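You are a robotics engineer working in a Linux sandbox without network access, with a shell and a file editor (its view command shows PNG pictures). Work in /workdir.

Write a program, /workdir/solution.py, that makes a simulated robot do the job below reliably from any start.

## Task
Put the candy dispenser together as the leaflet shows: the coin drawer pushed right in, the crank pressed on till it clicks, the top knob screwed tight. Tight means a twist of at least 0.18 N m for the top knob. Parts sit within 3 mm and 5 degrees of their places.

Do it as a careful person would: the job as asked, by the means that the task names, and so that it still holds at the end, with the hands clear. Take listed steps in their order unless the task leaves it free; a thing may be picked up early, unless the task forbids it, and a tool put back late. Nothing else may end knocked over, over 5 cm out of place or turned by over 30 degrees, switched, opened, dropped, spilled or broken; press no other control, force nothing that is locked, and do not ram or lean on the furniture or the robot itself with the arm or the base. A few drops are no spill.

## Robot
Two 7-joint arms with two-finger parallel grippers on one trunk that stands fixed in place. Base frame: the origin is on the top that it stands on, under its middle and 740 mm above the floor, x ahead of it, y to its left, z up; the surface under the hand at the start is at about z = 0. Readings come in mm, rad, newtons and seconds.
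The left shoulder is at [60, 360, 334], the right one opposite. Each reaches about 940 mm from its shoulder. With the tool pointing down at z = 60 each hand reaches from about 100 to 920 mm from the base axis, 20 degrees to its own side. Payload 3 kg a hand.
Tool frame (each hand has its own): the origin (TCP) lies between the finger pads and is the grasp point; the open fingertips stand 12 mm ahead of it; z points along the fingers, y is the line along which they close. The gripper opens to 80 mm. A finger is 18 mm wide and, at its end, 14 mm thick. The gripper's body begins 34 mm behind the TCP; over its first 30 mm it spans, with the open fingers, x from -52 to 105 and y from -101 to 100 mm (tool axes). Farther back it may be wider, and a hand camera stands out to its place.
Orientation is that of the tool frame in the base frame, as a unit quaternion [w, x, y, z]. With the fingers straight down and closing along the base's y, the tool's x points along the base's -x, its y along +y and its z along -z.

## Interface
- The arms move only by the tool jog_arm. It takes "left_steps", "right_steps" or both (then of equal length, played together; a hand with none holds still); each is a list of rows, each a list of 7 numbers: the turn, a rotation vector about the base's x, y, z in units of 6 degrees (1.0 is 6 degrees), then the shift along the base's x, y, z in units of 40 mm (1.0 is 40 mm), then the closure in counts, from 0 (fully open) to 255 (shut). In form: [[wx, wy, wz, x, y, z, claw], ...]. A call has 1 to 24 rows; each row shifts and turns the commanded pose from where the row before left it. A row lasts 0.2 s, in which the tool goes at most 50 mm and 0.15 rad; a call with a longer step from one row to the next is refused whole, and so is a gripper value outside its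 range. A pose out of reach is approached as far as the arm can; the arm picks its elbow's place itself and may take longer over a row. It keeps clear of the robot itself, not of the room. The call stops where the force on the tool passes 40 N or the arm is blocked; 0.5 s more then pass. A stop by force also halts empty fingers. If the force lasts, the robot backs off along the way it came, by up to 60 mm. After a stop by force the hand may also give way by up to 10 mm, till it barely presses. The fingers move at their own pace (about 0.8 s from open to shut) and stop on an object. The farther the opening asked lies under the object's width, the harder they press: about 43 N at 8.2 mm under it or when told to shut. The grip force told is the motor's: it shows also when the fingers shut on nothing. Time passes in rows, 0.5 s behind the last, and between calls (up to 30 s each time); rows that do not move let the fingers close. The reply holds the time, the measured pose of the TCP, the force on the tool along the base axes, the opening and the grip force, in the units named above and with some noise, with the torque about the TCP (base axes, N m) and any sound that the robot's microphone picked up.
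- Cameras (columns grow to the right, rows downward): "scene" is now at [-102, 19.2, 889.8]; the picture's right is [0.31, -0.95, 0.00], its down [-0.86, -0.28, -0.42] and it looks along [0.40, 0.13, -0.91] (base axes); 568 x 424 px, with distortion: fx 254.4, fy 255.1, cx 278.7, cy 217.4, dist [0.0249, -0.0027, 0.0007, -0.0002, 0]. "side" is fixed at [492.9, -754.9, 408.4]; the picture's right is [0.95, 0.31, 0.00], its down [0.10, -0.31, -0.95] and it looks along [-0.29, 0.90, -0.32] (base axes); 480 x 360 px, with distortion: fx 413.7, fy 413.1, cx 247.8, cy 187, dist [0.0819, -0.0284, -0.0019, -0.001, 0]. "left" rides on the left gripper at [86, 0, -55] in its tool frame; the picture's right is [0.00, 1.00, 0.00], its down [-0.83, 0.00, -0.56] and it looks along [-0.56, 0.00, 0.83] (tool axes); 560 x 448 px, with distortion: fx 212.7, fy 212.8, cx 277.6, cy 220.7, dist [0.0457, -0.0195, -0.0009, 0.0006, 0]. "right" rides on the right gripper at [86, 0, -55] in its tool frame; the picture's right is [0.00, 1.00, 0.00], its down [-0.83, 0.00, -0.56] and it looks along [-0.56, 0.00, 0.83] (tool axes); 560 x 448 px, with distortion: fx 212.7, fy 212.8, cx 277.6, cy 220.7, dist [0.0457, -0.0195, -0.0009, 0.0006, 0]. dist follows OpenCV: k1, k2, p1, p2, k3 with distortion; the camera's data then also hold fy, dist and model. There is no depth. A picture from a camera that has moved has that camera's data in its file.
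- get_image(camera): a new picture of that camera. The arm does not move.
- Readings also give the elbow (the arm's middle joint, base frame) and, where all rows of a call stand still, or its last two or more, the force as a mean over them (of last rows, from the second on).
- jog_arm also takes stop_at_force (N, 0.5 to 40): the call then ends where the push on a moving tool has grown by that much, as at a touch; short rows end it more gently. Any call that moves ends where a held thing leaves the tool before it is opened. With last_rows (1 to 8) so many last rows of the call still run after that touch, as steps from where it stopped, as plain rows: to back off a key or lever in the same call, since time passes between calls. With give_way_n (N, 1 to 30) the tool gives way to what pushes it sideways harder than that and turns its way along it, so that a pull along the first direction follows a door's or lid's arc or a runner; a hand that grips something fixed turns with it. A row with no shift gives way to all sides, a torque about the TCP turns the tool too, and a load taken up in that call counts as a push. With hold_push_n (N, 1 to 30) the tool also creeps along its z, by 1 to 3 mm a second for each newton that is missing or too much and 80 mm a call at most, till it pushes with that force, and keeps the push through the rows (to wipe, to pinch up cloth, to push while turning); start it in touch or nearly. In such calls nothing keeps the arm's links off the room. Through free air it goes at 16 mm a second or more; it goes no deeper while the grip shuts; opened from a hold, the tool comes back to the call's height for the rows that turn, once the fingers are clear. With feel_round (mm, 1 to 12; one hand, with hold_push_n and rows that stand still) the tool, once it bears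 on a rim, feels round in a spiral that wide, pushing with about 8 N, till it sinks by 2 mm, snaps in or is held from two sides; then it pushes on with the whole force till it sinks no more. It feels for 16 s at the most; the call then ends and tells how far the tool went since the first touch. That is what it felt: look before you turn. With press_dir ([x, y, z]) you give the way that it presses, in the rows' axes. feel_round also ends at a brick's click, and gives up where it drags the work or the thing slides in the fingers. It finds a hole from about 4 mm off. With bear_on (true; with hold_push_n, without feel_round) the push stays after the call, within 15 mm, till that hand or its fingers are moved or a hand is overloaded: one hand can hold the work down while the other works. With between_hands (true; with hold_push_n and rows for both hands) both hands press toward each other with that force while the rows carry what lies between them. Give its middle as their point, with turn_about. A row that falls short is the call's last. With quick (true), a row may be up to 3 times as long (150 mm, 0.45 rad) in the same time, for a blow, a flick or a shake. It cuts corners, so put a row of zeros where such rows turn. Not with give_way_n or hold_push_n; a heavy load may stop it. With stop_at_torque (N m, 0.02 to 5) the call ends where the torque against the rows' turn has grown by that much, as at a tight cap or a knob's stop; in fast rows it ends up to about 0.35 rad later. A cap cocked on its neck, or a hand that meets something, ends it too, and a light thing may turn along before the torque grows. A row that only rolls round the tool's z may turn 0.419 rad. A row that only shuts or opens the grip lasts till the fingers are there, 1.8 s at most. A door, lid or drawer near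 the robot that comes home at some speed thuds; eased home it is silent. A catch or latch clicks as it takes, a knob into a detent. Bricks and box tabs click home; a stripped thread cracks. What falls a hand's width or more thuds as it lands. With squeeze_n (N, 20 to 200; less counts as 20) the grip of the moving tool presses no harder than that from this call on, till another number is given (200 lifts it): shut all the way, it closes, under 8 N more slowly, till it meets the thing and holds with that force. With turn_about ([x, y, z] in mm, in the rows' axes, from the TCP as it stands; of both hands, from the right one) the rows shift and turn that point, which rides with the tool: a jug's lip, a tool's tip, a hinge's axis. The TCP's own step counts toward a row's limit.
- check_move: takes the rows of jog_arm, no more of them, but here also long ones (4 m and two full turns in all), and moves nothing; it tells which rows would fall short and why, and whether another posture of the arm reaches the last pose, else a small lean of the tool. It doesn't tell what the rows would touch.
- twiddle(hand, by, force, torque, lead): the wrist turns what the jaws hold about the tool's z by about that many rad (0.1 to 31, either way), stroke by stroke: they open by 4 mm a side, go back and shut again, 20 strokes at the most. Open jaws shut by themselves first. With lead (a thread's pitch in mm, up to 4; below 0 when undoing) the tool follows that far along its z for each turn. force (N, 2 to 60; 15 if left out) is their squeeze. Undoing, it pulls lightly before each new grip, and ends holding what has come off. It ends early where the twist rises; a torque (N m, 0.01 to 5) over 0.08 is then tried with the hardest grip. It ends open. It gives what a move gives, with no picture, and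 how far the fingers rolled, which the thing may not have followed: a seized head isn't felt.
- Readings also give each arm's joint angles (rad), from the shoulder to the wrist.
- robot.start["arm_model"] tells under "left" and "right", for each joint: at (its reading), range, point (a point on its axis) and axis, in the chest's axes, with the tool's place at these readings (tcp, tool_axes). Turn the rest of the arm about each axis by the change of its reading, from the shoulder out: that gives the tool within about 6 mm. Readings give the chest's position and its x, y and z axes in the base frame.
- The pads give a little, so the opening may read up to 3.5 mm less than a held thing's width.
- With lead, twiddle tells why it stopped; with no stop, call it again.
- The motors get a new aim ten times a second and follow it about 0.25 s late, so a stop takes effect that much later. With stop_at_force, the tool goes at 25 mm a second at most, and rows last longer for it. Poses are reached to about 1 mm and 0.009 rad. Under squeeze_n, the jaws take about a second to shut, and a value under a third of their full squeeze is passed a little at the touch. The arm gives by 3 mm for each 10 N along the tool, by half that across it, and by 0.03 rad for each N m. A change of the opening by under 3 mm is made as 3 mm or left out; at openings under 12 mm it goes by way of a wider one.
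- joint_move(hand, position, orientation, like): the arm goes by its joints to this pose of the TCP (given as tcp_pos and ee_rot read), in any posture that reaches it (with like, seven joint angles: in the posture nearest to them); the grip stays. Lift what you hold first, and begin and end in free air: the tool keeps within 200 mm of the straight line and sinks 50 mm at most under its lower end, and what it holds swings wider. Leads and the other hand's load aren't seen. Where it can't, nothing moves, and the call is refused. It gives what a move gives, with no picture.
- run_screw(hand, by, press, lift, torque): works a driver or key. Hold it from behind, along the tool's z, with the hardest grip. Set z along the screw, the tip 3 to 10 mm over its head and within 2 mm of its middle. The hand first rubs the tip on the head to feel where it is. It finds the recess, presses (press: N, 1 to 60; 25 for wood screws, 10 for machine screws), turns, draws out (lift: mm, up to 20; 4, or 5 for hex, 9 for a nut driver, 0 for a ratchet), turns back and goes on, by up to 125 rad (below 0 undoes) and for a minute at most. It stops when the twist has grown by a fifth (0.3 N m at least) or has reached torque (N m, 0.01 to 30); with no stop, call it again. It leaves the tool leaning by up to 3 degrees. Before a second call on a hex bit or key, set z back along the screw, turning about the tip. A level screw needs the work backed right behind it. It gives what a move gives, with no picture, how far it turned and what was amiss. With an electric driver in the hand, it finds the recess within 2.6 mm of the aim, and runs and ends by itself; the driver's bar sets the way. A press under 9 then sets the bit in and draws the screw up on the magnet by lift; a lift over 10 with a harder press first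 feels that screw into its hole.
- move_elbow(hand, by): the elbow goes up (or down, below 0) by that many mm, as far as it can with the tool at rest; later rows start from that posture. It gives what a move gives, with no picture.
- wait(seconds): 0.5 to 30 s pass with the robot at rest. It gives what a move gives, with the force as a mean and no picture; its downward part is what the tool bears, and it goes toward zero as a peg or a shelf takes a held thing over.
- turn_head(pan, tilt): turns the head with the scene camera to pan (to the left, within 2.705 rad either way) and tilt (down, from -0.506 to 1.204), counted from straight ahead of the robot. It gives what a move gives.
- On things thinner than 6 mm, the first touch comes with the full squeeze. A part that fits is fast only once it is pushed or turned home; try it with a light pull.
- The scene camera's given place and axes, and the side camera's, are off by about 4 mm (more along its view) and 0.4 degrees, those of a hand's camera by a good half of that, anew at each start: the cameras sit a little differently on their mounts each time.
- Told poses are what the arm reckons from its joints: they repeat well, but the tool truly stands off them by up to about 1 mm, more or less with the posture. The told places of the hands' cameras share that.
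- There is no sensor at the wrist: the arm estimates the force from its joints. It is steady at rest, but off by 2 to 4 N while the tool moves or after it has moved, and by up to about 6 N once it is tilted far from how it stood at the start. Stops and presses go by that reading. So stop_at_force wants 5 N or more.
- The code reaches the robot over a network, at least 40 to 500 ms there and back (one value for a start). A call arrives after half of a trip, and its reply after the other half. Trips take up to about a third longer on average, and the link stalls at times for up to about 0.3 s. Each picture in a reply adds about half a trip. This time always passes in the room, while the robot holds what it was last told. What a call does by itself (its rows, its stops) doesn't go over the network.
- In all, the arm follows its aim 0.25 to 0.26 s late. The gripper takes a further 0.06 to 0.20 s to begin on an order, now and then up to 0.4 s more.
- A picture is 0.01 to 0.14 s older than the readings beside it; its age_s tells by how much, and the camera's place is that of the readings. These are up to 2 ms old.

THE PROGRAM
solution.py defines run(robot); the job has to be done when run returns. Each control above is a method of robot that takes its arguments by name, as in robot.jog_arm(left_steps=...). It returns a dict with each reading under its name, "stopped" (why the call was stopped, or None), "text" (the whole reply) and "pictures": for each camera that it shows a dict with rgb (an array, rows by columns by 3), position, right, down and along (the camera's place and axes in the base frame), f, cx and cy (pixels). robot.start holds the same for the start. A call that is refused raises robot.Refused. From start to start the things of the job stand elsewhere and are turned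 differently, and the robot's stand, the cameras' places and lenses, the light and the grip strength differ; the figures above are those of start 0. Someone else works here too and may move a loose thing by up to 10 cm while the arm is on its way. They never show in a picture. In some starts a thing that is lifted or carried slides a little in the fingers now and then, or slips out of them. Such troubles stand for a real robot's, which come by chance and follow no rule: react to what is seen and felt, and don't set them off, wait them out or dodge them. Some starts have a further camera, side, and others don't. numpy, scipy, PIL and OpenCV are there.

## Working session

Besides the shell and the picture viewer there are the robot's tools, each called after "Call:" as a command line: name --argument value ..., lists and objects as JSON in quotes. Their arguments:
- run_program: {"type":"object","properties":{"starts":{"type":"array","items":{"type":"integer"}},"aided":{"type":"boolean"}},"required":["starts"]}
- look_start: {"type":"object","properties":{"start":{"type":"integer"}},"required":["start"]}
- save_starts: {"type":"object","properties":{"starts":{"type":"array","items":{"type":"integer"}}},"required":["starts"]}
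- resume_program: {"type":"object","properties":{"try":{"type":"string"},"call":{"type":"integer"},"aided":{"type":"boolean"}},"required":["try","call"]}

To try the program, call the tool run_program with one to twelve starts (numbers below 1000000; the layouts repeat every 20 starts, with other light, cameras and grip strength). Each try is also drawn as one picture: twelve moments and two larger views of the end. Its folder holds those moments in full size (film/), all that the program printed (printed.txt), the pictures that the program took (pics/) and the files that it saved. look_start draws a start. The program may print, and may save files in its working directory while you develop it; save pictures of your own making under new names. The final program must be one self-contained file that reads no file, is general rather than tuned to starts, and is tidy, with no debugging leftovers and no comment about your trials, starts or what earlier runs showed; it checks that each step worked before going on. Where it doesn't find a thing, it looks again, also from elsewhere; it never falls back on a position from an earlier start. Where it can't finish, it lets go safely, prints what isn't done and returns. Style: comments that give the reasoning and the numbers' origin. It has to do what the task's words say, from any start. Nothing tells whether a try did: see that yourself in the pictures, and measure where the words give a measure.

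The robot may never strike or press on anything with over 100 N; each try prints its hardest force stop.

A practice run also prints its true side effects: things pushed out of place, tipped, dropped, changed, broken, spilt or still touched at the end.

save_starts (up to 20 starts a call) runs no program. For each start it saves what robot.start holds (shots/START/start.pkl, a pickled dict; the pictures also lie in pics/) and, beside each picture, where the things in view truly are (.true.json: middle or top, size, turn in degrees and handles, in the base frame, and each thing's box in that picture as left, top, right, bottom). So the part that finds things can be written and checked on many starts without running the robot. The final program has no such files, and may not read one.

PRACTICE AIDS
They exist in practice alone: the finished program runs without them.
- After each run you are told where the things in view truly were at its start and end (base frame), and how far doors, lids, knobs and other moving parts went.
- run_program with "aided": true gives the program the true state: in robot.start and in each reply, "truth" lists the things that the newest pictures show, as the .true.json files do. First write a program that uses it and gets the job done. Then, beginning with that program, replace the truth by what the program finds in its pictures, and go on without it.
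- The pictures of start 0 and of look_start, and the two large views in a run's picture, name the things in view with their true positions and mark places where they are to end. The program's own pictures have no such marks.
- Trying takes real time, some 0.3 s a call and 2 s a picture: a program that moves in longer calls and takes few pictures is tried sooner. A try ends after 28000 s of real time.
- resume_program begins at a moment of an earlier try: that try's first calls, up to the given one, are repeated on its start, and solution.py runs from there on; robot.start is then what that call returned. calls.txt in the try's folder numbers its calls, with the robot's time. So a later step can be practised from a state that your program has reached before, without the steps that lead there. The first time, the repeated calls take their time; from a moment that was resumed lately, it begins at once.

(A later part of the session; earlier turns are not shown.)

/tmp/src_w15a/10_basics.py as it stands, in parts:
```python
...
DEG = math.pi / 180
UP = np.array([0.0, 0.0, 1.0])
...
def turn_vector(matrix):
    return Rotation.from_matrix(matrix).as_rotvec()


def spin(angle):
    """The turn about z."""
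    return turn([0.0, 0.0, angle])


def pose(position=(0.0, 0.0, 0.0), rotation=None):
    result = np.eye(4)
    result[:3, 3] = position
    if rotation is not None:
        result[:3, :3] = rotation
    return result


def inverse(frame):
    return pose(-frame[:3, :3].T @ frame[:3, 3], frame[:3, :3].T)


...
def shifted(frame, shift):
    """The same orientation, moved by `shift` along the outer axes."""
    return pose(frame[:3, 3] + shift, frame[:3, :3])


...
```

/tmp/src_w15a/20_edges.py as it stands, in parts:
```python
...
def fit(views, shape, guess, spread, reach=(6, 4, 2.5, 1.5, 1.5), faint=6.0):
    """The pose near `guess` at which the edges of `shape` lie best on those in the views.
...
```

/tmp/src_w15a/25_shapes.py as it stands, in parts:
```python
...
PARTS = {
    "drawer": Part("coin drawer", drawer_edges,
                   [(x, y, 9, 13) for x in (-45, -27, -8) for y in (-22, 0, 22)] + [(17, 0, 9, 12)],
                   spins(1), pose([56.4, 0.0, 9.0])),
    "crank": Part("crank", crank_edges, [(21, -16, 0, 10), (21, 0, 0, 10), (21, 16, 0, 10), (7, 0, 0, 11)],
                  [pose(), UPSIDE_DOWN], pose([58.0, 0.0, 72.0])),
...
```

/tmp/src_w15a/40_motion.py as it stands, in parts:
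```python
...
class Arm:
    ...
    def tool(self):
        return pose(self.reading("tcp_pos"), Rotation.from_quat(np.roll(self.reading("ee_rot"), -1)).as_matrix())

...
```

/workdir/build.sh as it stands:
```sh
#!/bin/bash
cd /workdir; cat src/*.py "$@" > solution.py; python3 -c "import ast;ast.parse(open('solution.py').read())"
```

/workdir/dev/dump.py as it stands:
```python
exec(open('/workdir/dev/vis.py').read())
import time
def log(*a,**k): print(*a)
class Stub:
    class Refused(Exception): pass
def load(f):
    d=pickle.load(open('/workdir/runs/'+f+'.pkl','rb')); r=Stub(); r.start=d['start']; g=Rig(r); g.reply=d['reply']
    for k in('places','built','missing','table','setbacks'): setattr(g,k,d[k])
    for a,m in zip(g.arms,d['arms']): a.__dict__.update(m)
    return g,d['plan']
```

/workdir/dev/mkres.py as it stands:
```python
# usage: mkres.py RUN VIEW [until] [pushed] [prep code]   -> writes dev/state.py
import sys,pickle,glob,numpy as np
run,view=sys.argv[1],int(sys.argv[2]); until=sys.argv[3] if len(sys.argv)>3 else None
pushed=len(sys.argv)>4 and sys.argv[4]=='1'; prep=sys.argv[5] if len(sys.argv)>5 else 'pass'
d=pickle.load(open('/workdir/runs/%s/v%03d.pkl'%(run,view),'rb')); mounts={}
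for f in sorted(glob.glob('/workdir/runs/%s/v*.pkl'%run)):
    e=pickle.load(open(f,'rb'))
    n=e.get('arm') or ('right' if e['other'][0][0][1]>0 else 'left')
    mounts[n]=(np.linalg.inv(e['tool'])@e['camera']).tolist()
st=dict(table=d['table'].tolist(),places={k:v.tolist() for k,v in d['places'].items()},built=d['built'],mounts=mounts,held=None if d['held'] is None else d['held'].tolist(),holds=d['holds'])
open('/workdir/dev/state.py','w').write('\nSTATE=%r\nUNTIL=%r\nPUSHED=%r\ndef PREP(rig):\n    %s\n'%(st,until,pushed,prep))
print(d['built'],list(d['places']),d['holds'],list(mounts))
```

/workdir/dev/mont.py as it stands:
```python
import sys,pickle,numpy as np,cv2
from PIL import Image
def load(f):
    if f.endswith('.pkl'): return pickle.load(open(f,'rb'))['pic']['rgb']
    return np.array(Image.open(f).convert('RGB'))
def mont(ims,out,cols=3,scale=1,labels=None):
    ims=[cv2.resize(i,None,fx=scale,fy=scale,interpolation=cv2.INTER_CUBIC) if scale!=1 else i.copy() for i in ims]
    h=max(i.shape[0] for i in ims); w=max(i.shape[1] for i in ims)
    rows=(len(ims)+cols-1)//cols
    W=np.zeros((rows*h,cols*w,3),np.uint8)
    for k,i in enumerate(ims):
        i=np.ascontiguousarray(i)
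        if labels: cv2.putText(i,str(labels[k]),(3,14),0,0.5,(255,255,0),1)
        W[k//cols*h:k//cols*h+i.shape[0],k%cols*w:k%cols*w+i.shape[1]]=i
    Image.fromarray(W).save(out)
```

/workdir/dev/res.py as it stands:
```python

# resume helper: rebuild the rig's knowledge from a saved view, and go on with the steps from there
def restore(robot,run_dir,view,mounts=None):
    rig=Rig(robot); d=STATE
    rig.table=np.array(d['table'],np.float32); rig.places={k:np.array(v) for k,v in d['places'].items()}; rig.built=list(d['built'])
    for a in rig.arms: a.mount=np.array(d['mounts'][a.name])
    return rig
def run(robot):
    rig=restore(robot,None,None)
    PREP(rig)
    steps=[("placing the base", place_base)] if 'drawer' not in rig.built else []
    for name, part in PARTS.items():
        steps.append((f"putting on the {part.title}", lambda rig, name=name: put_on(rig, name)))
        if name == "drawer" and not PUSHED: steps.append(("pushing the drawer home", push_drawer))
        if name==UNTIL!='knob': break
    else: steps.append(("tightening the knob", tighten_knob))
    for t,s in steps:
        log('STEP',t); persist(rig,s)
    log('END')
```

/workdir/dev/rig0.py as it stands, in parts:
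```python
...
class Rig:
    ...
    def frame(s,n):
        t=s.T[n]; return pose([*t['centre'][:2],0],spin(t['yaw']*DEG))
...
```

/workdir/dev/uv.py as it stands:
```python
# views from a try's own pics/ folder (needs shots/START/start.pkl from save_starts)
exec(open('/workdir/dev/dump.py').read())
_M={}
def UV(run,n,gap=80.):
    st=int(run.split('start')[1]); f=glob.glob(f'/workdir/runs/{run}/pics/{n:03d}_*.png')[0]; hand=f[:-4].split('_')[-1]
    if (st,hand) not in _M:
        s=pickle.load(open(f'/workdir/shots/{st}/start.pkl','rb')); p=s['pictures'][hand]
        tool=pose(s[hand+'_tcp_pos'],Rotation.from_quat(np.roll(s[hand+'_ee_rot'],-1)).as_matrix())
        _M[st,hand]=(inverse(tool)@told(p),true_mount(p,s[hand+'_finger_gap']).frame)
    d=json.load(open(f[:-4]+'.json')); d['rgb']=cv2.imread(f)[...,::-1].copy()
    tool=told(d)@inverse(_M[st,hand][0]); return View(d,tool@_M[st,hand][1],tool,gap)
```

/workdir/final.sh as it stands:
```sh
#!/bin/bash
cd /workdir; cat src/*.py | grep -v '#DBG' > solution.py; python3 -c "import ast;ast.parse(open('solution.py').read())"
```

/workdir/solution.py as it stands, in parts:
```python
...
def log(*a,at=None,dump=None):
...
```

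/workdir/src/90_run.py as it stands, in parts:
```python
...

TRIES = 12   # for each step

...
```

Call:
resume_program --try "048_start154" --call 100 --aided true

```text
start 154: the program ran to its end; ended at 1429 s after 604 calls; force stops 0; side effects: none; picture: runs/067_start154/film.png
truly, at the start (base frame, mm): candy dispenser base middle [229.0, 157.0, 134.0], turned -20.0 degrees; dispensing wheel middle [271.0, 312.0, 11.0], turned 69.0 degrees; guard plate middle [261.0, -148.0, 9.0], turned 17.0 degrees; globe gasket middle [179.0, -26.0, 5.0], turned -79.0 degrees; dispenser globe middle [422.0, 315.0, 53.0], turned -94.0 degrees; top ring middle [385.0, 136.0, 6.0], turned -136.0 degrees; dispenser dome middle [401.0, 463.0, 14.0], turned 109.0 degrees; coin drawer middle [209.0, 439.0, 11.0], turned -159.0 degrees; dispenser crank middle [59.0, -138.0, 9.0], turned 152.0 degrees; top knob middle [377.0, -87.0, 13.0], turned 147.0 degrees; leaflet middle [525.0, -211.0, 133.0], turned -92.0 degrees
truly, at the end (base frame, mm): candy dispenser base middle [208.0, 125.0, 134.0], turned 90.0 degrees; dispensing wheel middle [205.0, 125.0, 111.0], turned 91.0 degrees; guard plate middle [206.0, 125.0, 131.0], turned -152.0 degrees; globe gasket middle [206.0, 124.0, 127.0], turned -60.0 degrees; dispenser globe middle [206.0, 124.0, 178.0], turned -124.0 degrees; top ring middle [206.0, 125.0, 229.0], turned -130.0 degrees; dispenser dome middle [206.0, 125.0, 245.0], turned 49.0 degrees; coin drawer middle [249.0, 126.0, 20.0], turned 90.0 degrees; dispenser crank middle [278.0, 125.0, 72.0], turned 90.0 degrees; top knob middle [205.0, 125.0, 271.0], turned -132.0 degrees
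 168/  0 v0 SETBACK dropped [d01]
1429/218 v88 END
```

```bash
cd /workdir && grep "take guard\|laid guard\|lies guard\|heard" runs/067_start154/log.txt | cut -c1-160; cp -r src /tmp/src_w15b; python3 dev/mkres.py 048_start156 26 knob 0 "rig.places.pop('knob'); rig.places.pop('crank'); rig.missing['wheel']=np.array([479.,416.,0.]); rig.missing['knob']=np.array([554.,615.,0.]); rig.missing['crank']=np.array([583.,164.,0.]); persist(rig, lambda rig: None if rig.setbacks else (_ for _ in ()).throw(Trouble('dropped')))"; ./build.sh dev/log.py dev/state.py dev/res.py && sed -i 's/^TRIES = 12 /TRIES = 6 /' solution.py
```

```text
 205/ 20 v5 lies guard 179 None
 293/ 43 v10 take guard left lean -35 cost 1.42
 323/ 44 v11 laid guard 71 lean 74 short 0.70 | true-est [ 0.   1.8 -0.3] yaw 13
 370/ 62 v16 lies guard 0 0 | true-est [ 0.   0.6 -0. ] yaw 0
 851/185 v44    > heard: snap
 962/198 v52 take guard left lean 47 cost 0.16
[] ['base', 'leaflet', 'dome', 'guard', 'gasket', 'drawer', 'ring', 'globe', 'knob', 'crank'] None ['right', 'left']
```

Call:
resume_program --try "048_start156" --call 156 --aided true

```text
start 156: the program ran to its end; ended at 1768 s after 587 calls; force stops 0; side effects: none; picture: runs/068_start156/film.png
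truly, at the start (base frame, mm): candy dispenser base middle [409.0, 64.0, 134.0], turned -22.0 degrees; dispensing wheel middle [164.0, -57.0, 11.0], turned 81.0 degrees; guard plate middle [331.0, -354.0, 9.0], turned 158.0 degrees; globe gasket middle [238.0, 99.0, 5.0], turned -83.0 degrees; dispenser globe middle [373.0, 261.0, 53.0], turned -82.0 degrees; top ring middle [330.0, -136.0, 6.0], turned 21.0 degrees; dispenser dome middle [421.0, 407.0, 14.0], turned -62.0 degrees; coin drawer middle [222.0, 404.0, 11.0], turned 144.0 degrees; dispenser crank middle [108.0, -170.0, 9.0], turned -55.0 degrees; top knob middle [251.0, -43.0, 13.0], turned -52.0 degrees; leaflet middle [573.0, -250.0, 133.0], turned -89.0 degrees
truly, at the end (base frame, mm): candy dispenser base middle [411.0, 65.0, 134.0], turned -46.0 degrees; dispensing wheel middle [413.0, 67.0, 111.0], turned -46.0 degrees; guard plate middle [413.0, 67.0, 131.0], turned 75.0 degrees; globe gasket middle [413.0, 67.0, 127.0], turned -101.0 degrees; dispenser globe middle [414.0, 67.0, 178.0], turned -98.0 degrees; top ring middle [413.0, 67.0, 229.0], turned 35.0 degrees; dispenser dome middle [412.0, 67.0, 245.0], turned -109.0 degrees; coin drawer middle [381.0, 37.0, 20.0], turned -46.0 degrees; dispenser crank middle [360.0, 17.0, 72.0], turned -46.0 degrees; top knob middle [413.0, 67.0, 271.0], turned 135.0 degrees
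 315/  0 v0 SETBACK dropped [d01]
1768/255 v95 END
```

```bash
cd /workdir && grep "laid\|lies\|SETBACK" runs/068_start156/log.txt | cut -c1-140
./final.sh; python3 -m py_compile solution.py; wc -l solution.py; grep -c "log(\|DBG" solution.py; awk 'length>120' solution.py | head; python3 -m pyflakes solution.py 2>/dev/null | head; cp solution.py /tmp/final_b.py; cp -r src /tmp/src_w15c
```

```text
 315/  0 v0 SETBACK dropped [d01]
 377/ 45 v5 lies crank 11 101 | true-est [-0.4  0.8 -0. ] yaw 0
 458/ 63 v10 lies knob 180 180 | true-est [ 0.4 -0.7  1. ]
 527/ 87 v15 lies wheel 179 180 | true-est [-0.1 -1.  -1.4] yaw -60
 587/101 v16 laid knob 105 lean -24 short 1.04 | true-est [1. 1. 1.]
 647/120 v21 lies knob 66 67 | true-est [ 0.1  0.1 -0.2]
 703/124 v22 laid wheel 71 lean -51 short 0.59 | true-est [-0.4 -1.5  3.1] yaw 12
 764/147 v27 lies wheel 0 0 | true-est [-0.4 -1.  -0. ] yaw 0
 825/166 v28 laid knob 18 lean 49 short 1.10 | true-est [ 1.  -1.   0.9]
 880/186 v33 lies knob 0 0 | true-est [-0.1 -0.8 -0. ]
2861 solution.py
1
```

```bash
cd /workdir && grep -n "log(\|DBG" solution.py
```

```text
746:    logs = np.log(view.smooth + 4.0)
```

Call:
run_program --starts '[178,179,180,181,182,183,184,185,186,187]'

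```text
start 178: the program ran to its end; ended at 1543 s after 742 calls; force stops 0; side effects: none; picture: runs/069_start178/film.png
truly, at the start (base frame, mm): candy dispenser base middle [371.0, 12.0, 134.0], turned 161.0 degrees; dispensing wheel middle [180.0, 212.0, 11.0], turned 23.0 degrees; guard plate middle [358.0, -271.0, 9.0], turned -139.0 degrees; globe gasket middle [190.0, 91.0, 5.0], turned -9.0 degrees; dispenser globe middle [370.0, 320.0, 53.0], turned 154.0 degrees; top ring middle [237.0, -116.0, 6.0], turned -84.0 degrees; dispenser dome middle [342.0, 528.0, 14.0], turned 153.0 degrees; coin drawer middle [190.0, 444.0, 11.0], turned -159.0 degrees; dispenser crank middle [391.0, -425.0, 9.0], turned -104.0 degrees; top knob middle [103.0, -187.0, 13.0], turned -70.0 degrees; leaflet middle [583.0, -245.0, 133.0], turned -89.0 degrees
truly, at the end (base frame, mm): candy dispenser base middle [374.0, 12.0, 134.0], turned 128.0 degrees; dispensing wheel middle [372.0, 11.0, 111.0], turned 8.0 degrees; guard plate middle [372.0, 11.0, 131.0], turned 8.0 degrees; globe gasket middle [373.0, 10.0, 129.0], turned -14.0 degrees; dispenser globe middle [372.0, 11.0, 180.0], turned 118.0 degrees; top ring middle [371.0, 11.0, 231.0], turned 179.0 degrees; dispenser dome middle [371.0, 11.0, 247.0], turned 77.0 degrees; coin drawer middle [406.0, 37.0, 20.0], turned 128.0 degrees; dispenser crank middle [428.0, 56.0, 72.0], turned -52.0 degrees; top knob middle [372.0, 11.0, 273.0], turned -42.0 degrees
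The candy dispenser is put together.

start 179: the program ran to its end; ended at 1490 s after 648 calls; force stops 0; side effects: none; picture: runs/069_start179/film.png
truly, at the start (base frame, mm): candy dispenser base middle [181.0, 135.0, 134.0], turned -28.0 degrees; dispensing wheel middle [187.0, 297.0, 11.0], turned 65.0 degrees; guard plate middle [390.0, -142.0, 9.0], turned 24.0 degrees; globe gasket middle [251.0, -47.0, 5.0], turned -68.0 degrees; dispenser globe middle [371.0, 258.0, 53.0], turned -174.0 degrees; top ring middle [390.0, 117.0, 6.0], turned -148.0 degrees; dispenser dome middle [328.0, 443.0, 14.0], turned -145.0 degrees; coin drawer middle [201.0, 419.0, 11.0], turned 13.0 degrees; dispenser crank middle [77.0, -209.0, 9.0], turned -19.0 degrees; top knob middle [134.0, -88.0, 13.0], turned 179.0 degrees; leaflet middle [576.0, -106.0, 133.0], turned -86.0 degrees
truly, at the end (base frame, mm): candy dispenser base middle [209.0, 99.0, 134.0], turned 44.0 degrees; dispensing wheel middle [206.0, 101.0, 111.0], turned -76.0 degrees; guard plate middle [207.0, 101.0, 131.0], turned 164.0 degrees; globe gasket middle [207.0, 101.0, 127.0], turned -100.0 degrees; dispenser globe middle [207.0, 101.0, 178.0], turned 80.0 degrees; top ring middle [206.0, 101.0, 229.0], turned -119.0 degrees; dispenser dome middle [207.0, 101.0, 245.0], turned -130.0 degrees; coin drawer middle [236.0, 70.0, 20.0], turned 44.0 degrees; dispenser crank middle [257.0, 49.0, 72.0], turned 44.0 degrees; top knob middle [207.0, 101.0, 271.0], turned -172.0 degrees
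The candy dispenser is put together.

start 180: the program ran to its end; ended at 936 s after 439 calls; force stops 0; side effects: none; picture: runs/069_start180/film.png
truly, at the start (base frame, mm): candy dispenser base middle [402.0, 8.0, 134.0], turned -79.0 degrees; dispensing wheel middle [105.0, 510.0, 11.0], turned 14.0 degrees; guard plate middle [224.0, -260.0, 9.0], turned -94.0 degrees; globe gasket middle [135.0, 20.0, 5.0], turned -177.0 degrees; dispenser globe middle [439.0, 307.0, 53.0], turned -180.0 degrees; top ring middle [371.0, -134.0, 6.0], turned -91.0 degrees; dispenser dome middle [386.0, 570.0, 14.0], turned 58.0 degrees; coin drawer middle [301.0, 313.0, 11.0], turned -11.0 degrees; dispenser crank middle [285.0, -102.0, 14.0], turned -115.0 degrees; top knob middle [69.0, -169.0, 13.0], turned 148.0 degrees; leaflet middle [593.0, -85.0, 133.0], turned -91.0 degrees
truly, at the end (base frame, mm): candy dispenser base middle [363.0, 28.0, 134.0], turned -61.0 degrees; dispensing wheel middle [364.0, 30.0, 111.0], turned -60.0 degrees; guard plate middle [365.0, 30.0, 131.0], turned 180.0 degrees; globe gasket middle [365.0, 29.0, 127.0], turned 170.0 degrees; dispenser globe middle [365.0, 29.0, 178.0], turned 150.0 degrees; top ring middle [365.0, 29.0, 229.0], turned -76.0 degrees; dispenser dome middle [365.0, 29.0, 245.0], turned -39.0 degrees; coin drawer middle [327.0, 9.0, 20.0], turned -61.0 degrees; dispenser crank middle [302.0, -6.0, 72.0], turned -61.0 degrees; top knob middle [365.0, 29.0, 271.0], turned 157.0 degrees
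The candy dispenser is put together.

start 181: the program ran to its end; ended at 915 s after 406 calls; force stops 0; side effects: none; picture: runs/069_start181/film.png
truly, at the start (base frame, mm): candy dispenser base middle [398.0, 371.0, 134.0], turned -81.0 degrees; dispensing wheel middle [254.0, 275.0, 11.0], turned -144.0 degrees; guard plate middle [76.0, -183.0, 9.0], turned -11.0 degrees; globe gasket middle [138.0, 104.0, 5.0], turned -41.0 degrees; dispenser globe middle [491.0, 204.0, 53.0], turned -100.0 degrees; top ring middle [260.0, -47.0, 6.0], turned 128.0 degrees; dispenser dome middle [367.0, 620.0, 14.0], turned -140.0 degrees; coin drawer middle [129.0, 558.0, 11.0], turned 108.0 degrees; dispenser crank middle [308.0, -328.0, 9.0], turned 31.0 degrees; top knob middle [416.0, -130.0, 13.0], turned -111.0 degrees; leaflet middle [594.0, -120.0, 133.0], turned -90.0 degrees
truly, at the end (base frame, mm): candy dispenser base middle [402.0, 373.0, 134.0], turned 133.0 degrees; dispensing wheel middle [401.0, 370.0, 111.0], turned 135.0 degrees; guard plate middle [401.0, 370.0, 131.0], turned 16.0 degrees; globe gasket middle [401.0, 370.0, 127.0], turned 0.0 degrees; dispenser globe middle [402.0, 370.0, 178.0], turned -116.0 degrees; top ring middle [401.0, 370.0, 229.0], turned 173.0 degrees; dispenser dome middle [401.0, 371.0, 245.0], turned 173.0 degrees; coin drawer middle [432.0, 400.0, 20.0], turned 133.0 degrees; dispenser crank middle [453.0, 421.0, 72.0], turned 133.0 degrees; top knob middle [401.0, 371.0, 271.0], turned -149.0 degrees
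The candy dispenser is put together.

start 182: the program ran to its end; ended at 2156 s after 1015 calls; force stops 1, the hardest at 40 N; side effects: none; picture: runs/069_start182/film.png
truly, at the start (base frame, mm): candy dispenser base middle [221.0, 138.0, 134.0], turned 24.0 degrees; dispensing wheel middle [211.0, 299.0, 11.0], turned 98.0 degrees; guard plate middle [63.0, -184.0, 9.0], turned -179.0 degrees; globe gasket middle [184.0, -17.0, 5.0], turned 113.0 degrees; dispenser globe middle [479.0, 302.0, 53.0], turned -159.0 degrees; top ring middle [393.0, 1.0, 6.0], turned -62.0 degrees; dispenser dome middle [453.0, 538.0, 14.0], turned -121.0 degrees; coin drawer middle [237.0, 600.0, 11.0], turned 103.0 degrees; dispenser crank middle [345.0, -187.0, 9.0], turned 75.0 degrees; top knob middle [293.0, 9.0, 13.0], turned -34.0 degrees; leaflet middle [592.0, -123.0, 133.0], turned -89.0 degrees
truly, at the end (base frame, mm): candy dispenser base middle [382.0, 155.0, 134.0], turned -95.0 degrees; dispensing wheel middle [384.0, 155.0, 111.0], turned 145.0 degrees; guard plate middle [384.0, 155.0, 131.0], turned 146.0 degrees; globe gasket middle [384.0, 154.0, 127.0], turned 148.0 degrees; dispenser globe middle [383.0, 153.0, 178.0], turned 164.0 degrees; top ring middle [384.0, 153.0, 229.0], turned -72.0 degrees; dispenser dome middle [384.0, 154.0, 245.0], turned 167.0 degrees; coin drawer middle [339.0, 160.0, 20.0], turned -95.0 degrees; dispenser crank middle [312.0, 161.0, 72.0], turned 85.0 degrees; top knob middle [384.0, 155.0, 271.0], turned -69.0 degrees
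The candy dispenser is put together.

start 183: the program ran to its end; ended at 874 s after 389 calls; force stops 0; side effects: none; picture: runs/069_start183/film.png
truly, at the start (base frame, mm): candy dispenser base middle [202.0, 175.0, 134.0], turned 30.0 degrees; dispensing wheel middle [200.0, 322.0, 11.0], turned 5.0 degrees; guard plate middle [371.0, 90.0, 9.0], turned -128.0 degrees; globe gasket middle [147.0, 20.0, 5.0], turned -13.0 degrees; dispenser globe middle [463.0, 273.0, 53.0], turned -91.0 degrees; top ring middle [337.0, -142.0, 6.0], turned 37.0 degrees; dispenser dome middle [406.0, 436.0, 14.0], turned 154.0 degrees; coin drawer middle [164.0, 571.0, 11.0], turned 47.0 degrees; dispenser crank middle [75.0, -180.0, 9.0], turned 104.0 degrees; top knob middle [190.0, -196.0, 13.0], turned -113.0 degrees; leaflet middle [548.0, -196.0, 133.0], turned -91.0 degrees
truly, at the end (base frame, mm): candy dispenser base middle [260.0, 176.0, 134.0], turned 0.0 degrees; dispensing wheel middle [260.0, 178.0, 111.0], turned -118.0 degrees; guard plate middle [260.0, 178.0, 131.0], turned -120.0 degrees; globe gasket middle [262.0, 178.0, 129.0], turned 6.0 degrees; dispenser globe middle [260.0, 178.0, 180.0], turned 1.0 degrees; top ring middle [259.0, 178.0, 231.0], turned 51.0 degrees; dispenser dome middle [259.0, 178.0, 247.0], turned -53.0 degrees; coin drawer middle [261.0, 136.0, 20.0], turned 0.0 degrees; dispenser crank middle [260.0, 106.0, 72.0], turned 0.0 degrees; top knob middle [260.0, 178.0, 273.0], turned 9.0 degrees
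The candy dispenser is put together.

start 184: the program ran to its end; ended at 1943 s after 715 calls; force stops 0; side effects: none; picture: runs/069_start184/film.png
truly, at the start (base frame, mm): candy dispenser base middle [160.0, -149.0, 134.0], turned 34.0 degrees; dispensing wheel middle [238.0, 32.0, 11.0], turned 132.0 degrees; guard plate middle [354.0, -512.0, 9.0], turned 179.0 degrees; globe gasket middle [210.0, -329.0, 5.0], turned 95.0 degrees; dispenser globe middle [459.0, 7.0, 53.0], turned 1.0 degrees; top ring middle [398.0, -381.0, 6.0], turned 2.0 degrees; dispenser dome middle [497.0, 208.0, 14.0], turned 88.0 degrees; coin drawer middle [177.0, 244.0, 11.0], turned 37.0 degrees; dispenser crank middle [167.0, -604.0, 9.0], turned 148.0 degrees; top knob middle [109.0, -455.0, 13.0], turned -147.0 degrees; leaflet middle [594.0, -420.0, 133.0], turned -90.0 degrees
truly, at the end (base frame, mm): candy dispenser base middle [158.0, -150.0, 134.0], turned 90.0 degrees; dispensing wheel middle [156.0, -151.0, 111.0], turned 89.0 degrees; guard plate middle [155.0, -150.0, 131.0], turned -31.0 degrees; globe gasket middle [155.0, -151.0, 127.0], turned 69.0 degrees; dispenser globe middle [155.0, -151.0, 179.0], turned -12.0 degrees; top ring middle [155.0, -151.0, 230.0], turned -13.0 degrees; dispenser dome middle [156.0, -150.0, 245.0], turned -113.0 degrees; coin drawer middle [198.0, -150.0, 20.0], turned 90.0 degrees; dispenser crank middle [228.0, -150.0, 72.0], turned -90.0 degrees; top knob middle [12.0, 157.0, 13.0], turned -111.0 degrees
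Not done: putting on the top knob, tightening the knob. It failed because no arm can get there.

start 185: the program ran to its end; ended at 1489 s after 900 calls; force stops 0; side effects: none; picture: runs/069_start185/film.png
truly, at the start (base frame, mm): candy dispenser base middle [302.0, 28.0, 134.0], turned -24.0 degrees; dispensing wheel middle [97.0, 105.0, 11.0], turned -101.0 degrees; guard plate middle [286.0, -437.0, 9.0], turned -114.0 degrees; globe gasket middle [325.0, -132.0, 5.0], turned -140.0 degrees; dispenser globe middle [464.0, 212.0, 53.0], turned 140.0 degrees; top ring middle [489.0, -39.0, 6.0], turned -17.0 degrees; dispenser dome middle [436.0, 397.0, 14.0], turned -107.0 degrees; coin drawer middle [211.0, 248.0, 11.0], turned 21.0 degrees; dispenser crank middle [242.0, -267.0, 9.0], turned -56.0 degrees; top knob middle [108.0, -211.0, 13.0], turned -69.0 degrees; leaflet middle [522.0, -364.0, 133.0], turned -92.0 degrees
truly, at the end (base frame, mm): candy dispenser base middle [304.0, 33.0, 134.0], turned -25.0 degrees; dispensing wheel middle [305.0, 36.0, 111.0], turned -144.0 degrees; guard plate middle [305.0, 36.0, 132.0], turned 96.0 degrees; globe gasket middle [304.0, 36.0, 127.0], turned -105.0 degrees; dispenser globe middle [304.0, 35.0, 182.0], turned 109.0 degrees; top ring middle [280.0, 33.0, 232.0], turned -155.0 degrees; dispenser dome middle [472.0, 360.0, 14.0], turned 68.0 degrees; coin drawer middle [286.0, -3.0, 20.0], turned -25.0 degrees; dispenser crank middle [274.0, -30.0, 72.0], turned -25.0 degrees; top knob middle [108.0, -211.0, 13.0], turned -69.0 degrees
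Not done: putting on the dome, putting on the top knob, tightening the knob. It failed because it stopped short of its seat.

start 186: the program ran to its end; ended at 1422 s after 596 calls; force stops 0; side effects: none; picture: runs/069_start186/film.png
truly, at the start (base frame, mm): candy dispenser base middle [330.0, -1.0, 134.0], turned 1.0 degrees; dispensing wheel middle [141.0, -73.0, 11.0], turned 64.0 degrees; guard plate middle [298.0, -438.0, 9.0], turned 171.0 degrees; globe gasket middle [384.0, -301.0, 5.0], turned -19.0 degrees; dispenser globe middle [199.0, 156.0, 53.0], turned 155.0 degrees; top ring middle [476.0, 19.0, 6.0], turned 19.0 degrees; dispenser dome middle [418.0, 368.0, 14.0], turned -49.0 degrees; coin drawer middle [198.0, 449.0, 11.0], turned -158.0 degrees; dispenser crank middle [226.0, -242.0, 9.0], turned 22.0 degrees; top knob middle [230.0, -135.0, 13.0], turned -139.0 degrees; leaflet middle [566.0, -272.0, 133.0], turned -88.0 degrees
truly, at the end (base frame, mm): candy dispenser base middle [326.0, 3.0, 134.0], turned -35.0 degrees; dispensing wheel middle [327.0, 5.0, 111.0], turned 85.0 degrees; guard plate middle [327.0, 5.0, 131.0], turned -154.0 degrees; globe gasket middle [327.0, 5.0, 127.0], turned -6.0 degrees; dispenser globe middle [327.0, 6.0, 178.0], turned 90.0 degrees; top ring middle [328.0, 5.0, 229.0], turned -45.0 degrees; dispenser dome middle [328.0, 5.0, 245.0], turned -117.0 degrees; coin drawer middle [302.0, -30.0, 20.0], turned -35.0 degrees; dispenser crank middle [286.0, -54.0, 72.0], turned -35.0 degrees; top knob middle [328.0, 5.0, 271.0], turned -34.0 degrees
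The candy dispenser is put together.

start 187: the program ran to its end; ended at 1103 s after 524 calls; force stops 0; side effects: none; picture: runs/069_start187/film.png
truly, at the start (base frame, mm): candy dispenser base middle [313.0, -169.0, 134.0], turned 76.0 degrees; dispensing wheel middle [78.0, -129.0, 11.0], turned -65.0 degrees; guard plate middle [355.0, -518.0, 9.0], turned -57.0 degrees; globe gasket middle [196.0, -416.0, 5.0], turned -74.0 degrees; dispenser globe middle [382.0, 43.0, 53.0], turned 81.0 degrees; top ring middle [391.0, -366.0, 6.0], turned 107.0 degrees; dispenser dome middle [477.0, 248.0, 14.0], turned 26.0 degrees; coin drawer middle [199.0, 167.0, 11.0], turned -103.0 degrees; dispenser crank middle [303.0, -417.0, 9.0], turned 113.0 degrees; top knob middle [258.0, -296.0, 13.0], turned 118.0 degrees; leaflet middle [597.0, -429.0, 133.0], turned -90.0 degrees
truly, at the end (base frame, mm): candy dispenser base middle [234.0, -124.0, 134.0], turned 45.0 degrees; dispensing wheel middle [232.0, -123.0, 111.0], turned -75.0 degrees; guard plate middle [232.0, -123.0, 131.0], turned 45.0 degrees; globe gasket middle [232.0, -122.0, 127.0], turned 12.0 degrees; dispenser globe middle [232.0, -122.0, 178.0], turned 36.0 degrees; top ring middle [232.0, -123.0, 229.0], turned 107.0 degrees; dispenser dome middle [232.0, -123.0, 245.0], turned -34.0 degrees; coin drawer middle [262.0, -153.0, 20.0], turned 45.0 degrees; dispenser crank middle [284.0, -173.0, 72.0], turned 45.0 degrees; top knob middle [232.0, -122.0, 271.0], turned 77.0 degrees
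The candy dispenser is put together.
```

```bash
cd /workdir; cat /tmp/pics.py /tmp/mont.py; ls runs/069_start185 runs/069_start185/film | head -30; head -c 600 runs/069_start185/calls.txt; ls runs/069_start185/pics | wc -l
```

```text
import sys,glob,json,os,numpy as np
run=sys.argv[1]
calls={int(l.split()[0]):l.split() for l in open(f'/workdir/runs/{run}/calls.txt')}
for f in sorted(glob.glob(f'/workdir/runs/{run}/pics/*.json'),key=lambda f:int(os.path.basename(f).split('_')[0])):
    n=int(os.path.basename(f).split('_')[0])
    if n<int(sys.argv[2]) or n>int(sys.argv[3]): continue
    d=json.load(open(f)); print(os.path.basename(f)[:-5],calls.get(n,[0,0])[1],np.round(d['position']).astype(int).tolist(),end=' | ')
import sys,cv2,json,glob,numpy as np
run=sys.argv[1]; P=np.array([float(x) for x in sys.argv[2].split(',')]); half=float(sys.argv[3]); out=[]
for n in sys.argv[4:]:
    f=glob.glob(f'/workdir/runs/{run}/pics/{int(n):03d}_*.png')[0]; d=json.load(open(f[:-4]+'.json')); im=cv2.imread(f)
    q=P-np.array(d['position']); z=q@d['along']; u=d['cx']+d['f']*(q@d['right'])/z; v=d['cy']+d['f']*(q@d['down'])/z
    r=max(12,int(half*d['f']/z)); c=cv2.getRectSubPix(im,(2*r,2*r),(float(u),float(v))); c=cv2.resize(c,(300,300),interpolation=cv2.INTER_CUBIC)
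    cv2.putText(c,n,(5,18),0,0.6,(255,255,255),2); out.append(c)
while len(out)%4: out.append(out[0]*0)
cv2.imwrite('/tmp/m.png',np.vstack([np.hstack(out[i:i+4]) for i in range(0,len(out),4)]))
runs/069_start185:
calls.txt
film
film.png
pics
printed.txt
solution.py

runs/069_start185/film:
00_0s.png
01_64s.png
02_104s.png
03_175s.png
04_250s.png
05_349s.png
06_538s.png
07_736s.png
08_959s.png
09_1124s.png
10_1315s.png
11_1489s.png
1 1.2 s jog_arm
2 2.2 s jog_arm
3 4.8 s joint_move
4 4.9 s check_move
5 6.4 s jog_arm
6 6.5 s get_image
7 9.2 s joint_move
8 9.2 s check_move
9 10.7 s jog_arm
10 10.8 s get_image
11 13.3 s joint_move
12 13.4 s check_move
13 14.9 s jog_arm
14 15.0 s get_image
15 16.8 s joint_move
16 16.8 s check_move
17 18.8 s joint_move
18 19.6 s jog_arm
19 19.6 s get_image
20 51.3 s joint_move
21 53.9 s joint_move
22 53.9 s check_move
23 55.1 s jog_arm
24 55.1 s get_image
25 58.0 s jog_arm
26 58.0 s get_image
27 59.9 s jog_arm
28 62.9 s jog_arm
29 64.0 s jog_arm
30 65.2 s jog_arm
31 66.2 s joint_move
32 67.9 282
```

View /workdir/runs/069_start185/film.png

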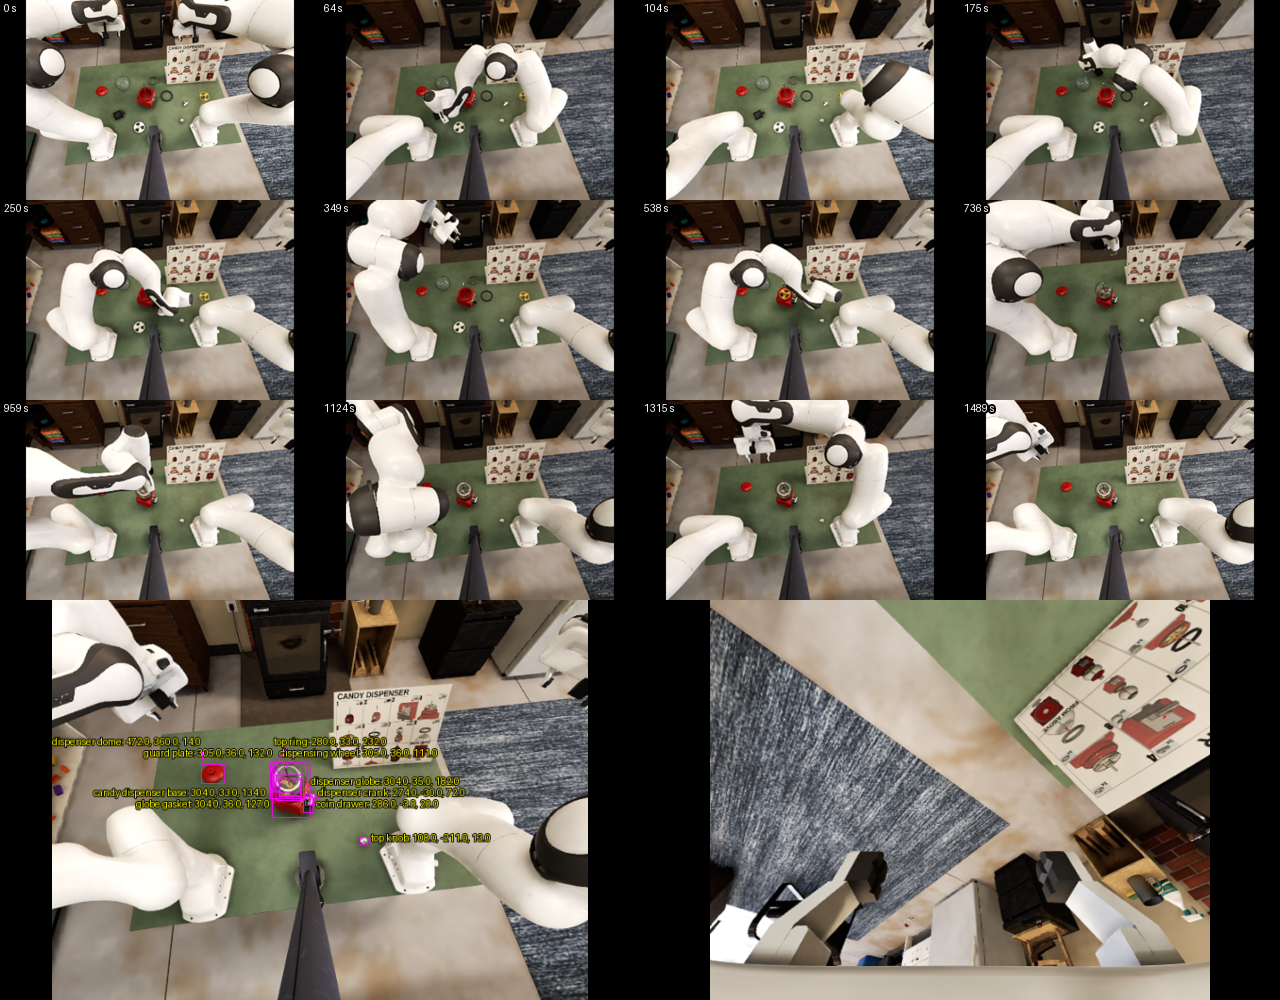

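Call:
save_starts --starts '[178,182,183,184,185]'

```text
shots/178: start.pkl, pics/000_scene.true.json, pics/000_right.true.json, pics/000_left.true.json, pics/000_side.true.json
shots/182: start.pkl, pics/000_scene.true.json, pics/000_right.true.json, pics/000_left.true.json, pics/000_side.true.json
shots/183: start.pkl, pics/000_scene.true.json, pics/000_right.true.json, pics/000_left.true.json, pics/000_side.true.json
shots/184: start.pkl, pics/000_scene.true.json, pics/000_right.true.json, pics/000_left.true.json, pics/000_side.true.json
shots/185: start.pkl, pics/000_scene.true.json, pics/000_right.true.json, pics/000_left.true.json, pics/000_side.true.json
```

```bash
cd /workdir && python3 /tmp/pics.py 069_start185 250 560
```

```text
251_right 481.1 [76, 100, 452] | 253_right 485.2 [76, 99, 190] | 263_right 500.2 [372, 59, 414] | 265_right 502.1 [328, -34, 413] | 273_right 511.8 [294, 43, 297] | 276_right 515.7 [294, 43, 362] | 283_left 529.3 [273, -452, 449] | 285_left 533.9 [275, -454, 184] | 298_left 549.1 [332, 101, 407] | 300_left 554.9 [368, 2, 407] | 306_left 560.3 [338, -27, 408] | 309_left 565.2 [238, 2, 408] | 316_left 573.8 [310, 58, 298] | 319_left 579.5 [310, 57, 364] | 325_left 588.7 [361, -162, 440] | 328_left 596.6 [362, -162, 181] | 341_left 628.5 [330, -31, 405] | 343_left 631.6 [236, 13, 404] | 346_left 635.1 [350, 32, 260] | 355_left 649.1 [348, 30, 305] | 360_left 657.5 [419, 287, 500] | 362_left 658.9 [418, 288, 231] | 371_left 670.1 [248, 82, 455] | 373_left 673.0 [352, 91, 454] | 376_left 676.9 [296, 119, 315] | 386_left 691.6 [290, 124, 362] | 391_left 696.7 [526, 47, 394] | 393_left 698.2 [525, 46, 137] | 403_left 717.5 [260, 95, 359] | 405_left 721.5 [362, 77, 359] | 409_left 725.4 [357, 112, 321] | 417_left 740.1 [357, 112, 365]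 | 429_left 753.5 [238, 68, 361] | 431_left 755.0 [338, 100, 361] | 434_left 758.2 [308, 131, 316] | 450_left 786.6 [477, 55, 394] | 452_left 787.9 [477, 54, 135] | 462_left 804.9 [237, 65, 360] | 464_left 807.0 [336, 101, 358] | 467_left 810.0 [309, 128, 320] | 475_left 820.5 [261, 95, 360] | 477_left 822.6 [362, 77, 360] | 480_left 825.6 [356, 114, 320] | 497_left 851.7 [604, 234, 394] | 499_left 854.2 [604, 235, 137] | 507_left 867.1 [232, 30, 360] | 509_left 871.3 [300, 109, 358] | 512_left 875.6 [262, 119, 319] | 522_left 889.0 [236, 64, 359] | 524_left 892.0 [335, 102, 360] | 527_left 897.5 [309, 129, 319] | 543_left 924.6 [518, 272, 394] | 545_left 925.9 [519, 273, 135] | 560_left 950.6 [562, 199, 446] | 
```

```bash
cd /workdir && python3 /tmp/mont.py 069_start185 304,36,135 75 316 319 346 355 371 373 376 386 && cp /tmp/m.png /tmp/m1.png && python3 /tmp/mont.py 069_start185 304,36,228 75 403 409 417 429 431 434 462 467 && python3 -c "
import cv2,numpy as np
cv2.imwrite('/tmp/m.png',np.vstack([cv2.imread('/tmp/m1.png'),cv2.imread('/tmp/m.png')]))"; sed -n 374,392p runs/069_start185/calls.txt | tr '\n' ';'; sed -n 407,430p runs/069_start185/calls.txt | tr '\n' ';'
```

```text
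374 675.2 s jog_arm;375 675.3 s get_image;376 676.9 s jog_arm;377 679.8 s jog_arm;378 681.0 s jog_arm;379 682.1 s jog_arm;380 683.3 s jog_arm;381 684.5 s jog_arm;382 685.6 s jog_arm;383 688.0 s jog_arm;384 690.2 s joint_move;385 690.2 s check_move;386 691.6 s jog_arm;387 691.6 s get_image;388 693.6 s jog_arm;389 693.7 s get_image;390 694.9 s jog_arm;391 696.7 s jog_arm;392 696.7 s get_image;407 722.9 s get_image;408 725.4 s jog_arm;409 725.4 s get_image;410 727.1 s jog_arm;411 730.1 s jog_arm;412 731.2 s jog_arm;413 732.4 s jog_arm;414 736.4 s jog_arm;415 738.7 s joint_move;416 738.7 s check_move;417 740.1 s jog_arm;418 740.1 s get_image;419 742.1 s jog_arm;420 742.1 s get_image;421 743.6 s jog_arm;422 745.3 s jog_arm;423 745.4 s get_image;424 746.9 s jog_arm;425 748.6 s jog_arm;426 750.0 s jog_arm;427 751.5 s jog_arm;428 753.5 s joint_move;429 753.5 s check_move;430 754.9 s jog_arm;
```

View /tmp/m.png

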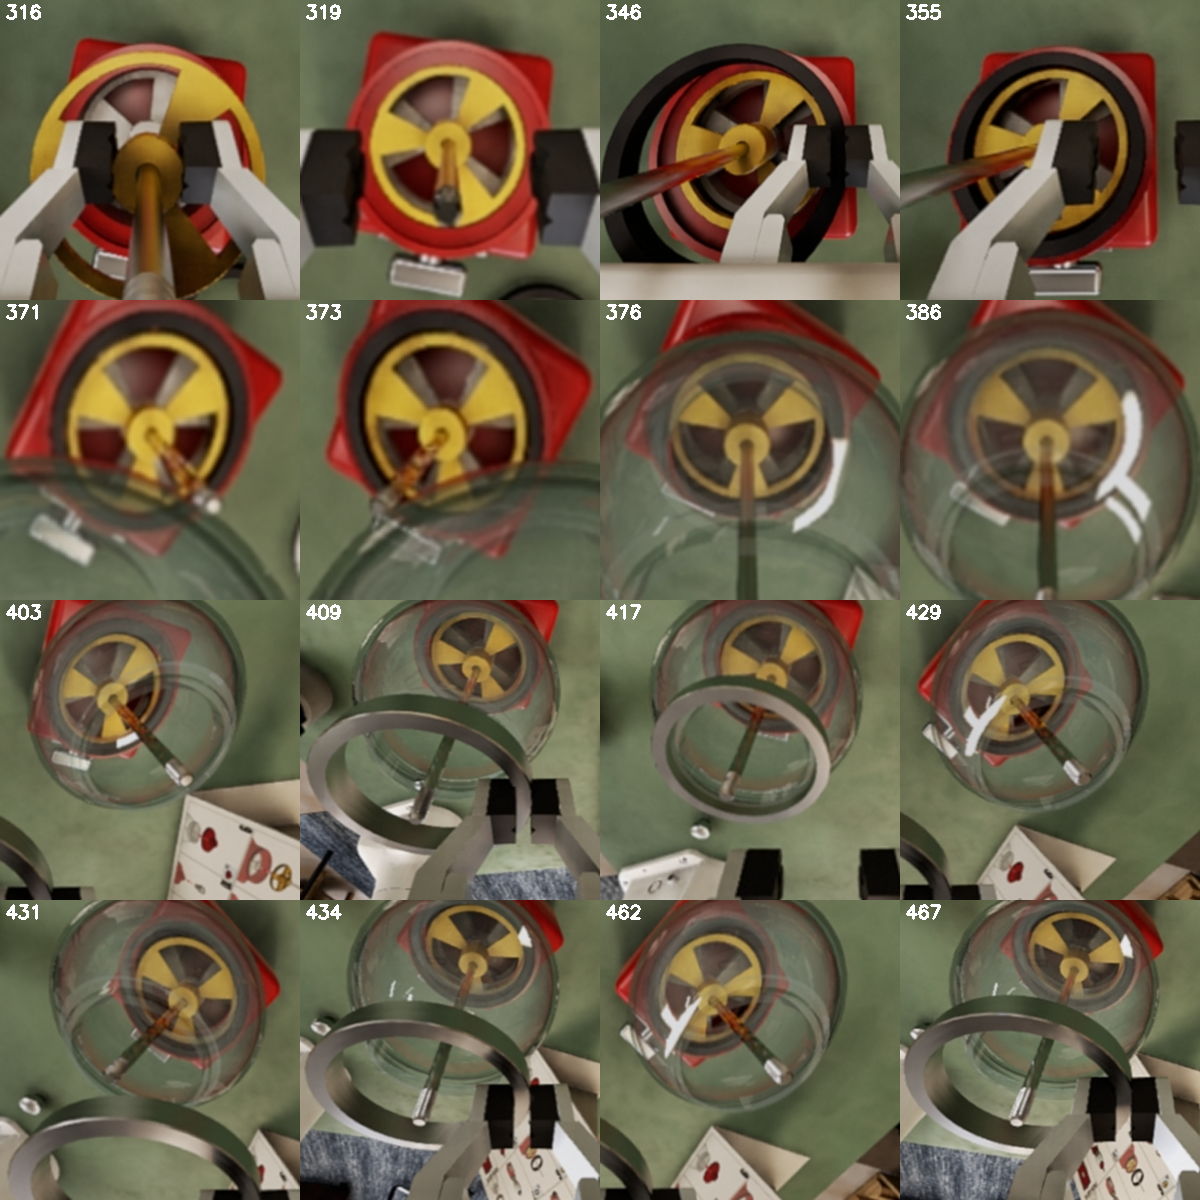

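```bash
cd /workdir && ls runs/069_start185/pics | grep png | awk -F_ '$1>=370 && $1<=420' | tr '\n' ' '; sed -n 364,420p runs/069_start185/calls.txt | tr '\n' ';'; cat > /tmp/a.py <<'E'
exec(open('/workdir/dev/uv.py').read())
R='069_start185'
base=pose([305.,35.5,0],spin(-115*DEG))
vs=[UV(R,n,66.) for n in (371,373)]
f=fit(vs,base_edges,base,[5,5,.7,0,0,.1],(9,6,4,2.5,1.5,1.5)); print('base',f.frame[:3,3],f.support); base=shifted(f.frame,-f.frame[2,3]*UP)
def show(name,n,gap,z=None):
    v=UV(R,n,gap); seat=base@PARTS[name].seat
    f=fit([v],PARTS[name].raised_edges,seat,[1.5,1.5,3,.03,.03,.2*(name in('wheel','guard'))]); c=inverse(seat)@f.frame
    print(name,n,'tool',v.tool[:3,3],'change',c[:3,3],turn_vector(c[:3,:3])/DEG,round(f.support,2))
show('guard',319,40); show('gasket',355,25)
for n in (386,403,405,429,431,462,464): show('globe',n,80)
show('ring',417,24)
for n in (376,409): print(UV(R,n).tool[:3,3])
E
python3 /tmp/a.py
```

```text
371_left.png 373_left.png 376_left.png 386_left.png 391_left.png 393_left.png 403_left.png 405_left.png 409_left.png 417_left.png 364 660.9 s get_image;365 662.1 s jog_arm;366 663.9 s jog_arm;367 663.9 s get_image;368 665.5 s jog_arm;369 666.6 s jog_arm;370 667.8 s jog_arm;371 670.1 s jog_arm;372 671.5 s jog_arm;373 673.0 s jog_arm;374 675.2 s jog_arm;375 675.3 s get_image;376 676.9 s jog_arm;377 679.8 s jog_arm;378 681.0 s jog_arm;379 682.1 s jog_arm;380 683.3 s jog_arm;381 684.5 s jog_arm;382 685.6 s jog_arm;383 688.0 s jog_arm;384 690.2 s joint_move;385 690.2 s check_move;386 691.6 s jog_arm;387 691.6 s get_image;388 693.6 s jog_arm;389 693.7 s get_image;390 694.9 s jog_arm;391 696.7 s jog_arm;392 696.7 s get_image;393 698.2 s jog_arm;394 700.3 s jog_arm;395 701.8 s jog_arm;396 703.5 s jog_arm;397 706.2 s joint_move;398 706.3 s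 check_move;399 708.2 s jog_arm;400 709.8 s jog_arm;401 712.7 s jog_arm;402 713.7 s jog_arm;403 717.5 s jog_arm;404 721.5 s joint_move;405 721.5 s check_move;406 722.9 s jog_arm;407 722.9 s get_image;408 725.4 s jog_arm;409 725.4 s get_image;410 727.1 s jog_arm;411 730.1 s jog_arm;412 731.2 s jog_arm;413 732.4 s jog_arm;414 736.4 s jog_arm;415 738.7 s joint_move;416 738.7 s check_move;417 740.1 s jog_arm;418 740.1 s get_image;419 742.1 s jog_arm;420 742.1 s get_image;base [303.26  35.59   0.11] 0.6552052703094117
guard 319 tool [304.36  37.15 263.87] change [-0.1   0.8  -2.12] [0.49 0.18 0.63] 0.85
gasket 355 tool [342.83  15.93 204.08] change [0.15 1.05 1.35] [ 0.87 -0.21 -0.  ] 0.53
globe 386 tool [302.72  38.95 307.  ] change [-1.08 -0.88  3.02] [-0.51  0.21 -0.  ] 0.34
globe 403 tool [246.27   9.47 304.17] change [-0.89  0.46  3.11] [ 0.76  0.97 -0.  ] 0.3
globe 405 tool [347.63  -8.39 304.57] change [-0.47 -0.84  3.03] [-0.72  0.67 -0.  ] 0.26
globe 429 tool [266.64 -13.46 305.42] change [-1.22  0.65  2.7 ] [ 1.17  0.48 -0.  ] 0.28
globe 431 tool [365.82  18.84 305.62] change [ 3.98 -1.12 -0.86] [-1.27 -1.51  0.  ] 0.21
globe 462 tool [266.71 -15.59 304.95] change [-0.41  1.08  2.81] [ 1.96 -0.42 -0.  ] 0.29
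globe 464 tool [365.45  20.11 303.96] change [ 3.88 -1.1  -0.1 ] [-1.29 -1.29  0.  ] 0.19
ring 417 tool [340.61  27.89 309.94] change [-3.11  1.26  6.77] [ 0.57 -3.75 -0.  ] 0.34
[304.97  33.37 259.38]
[341.08  27.47 265.38]
```

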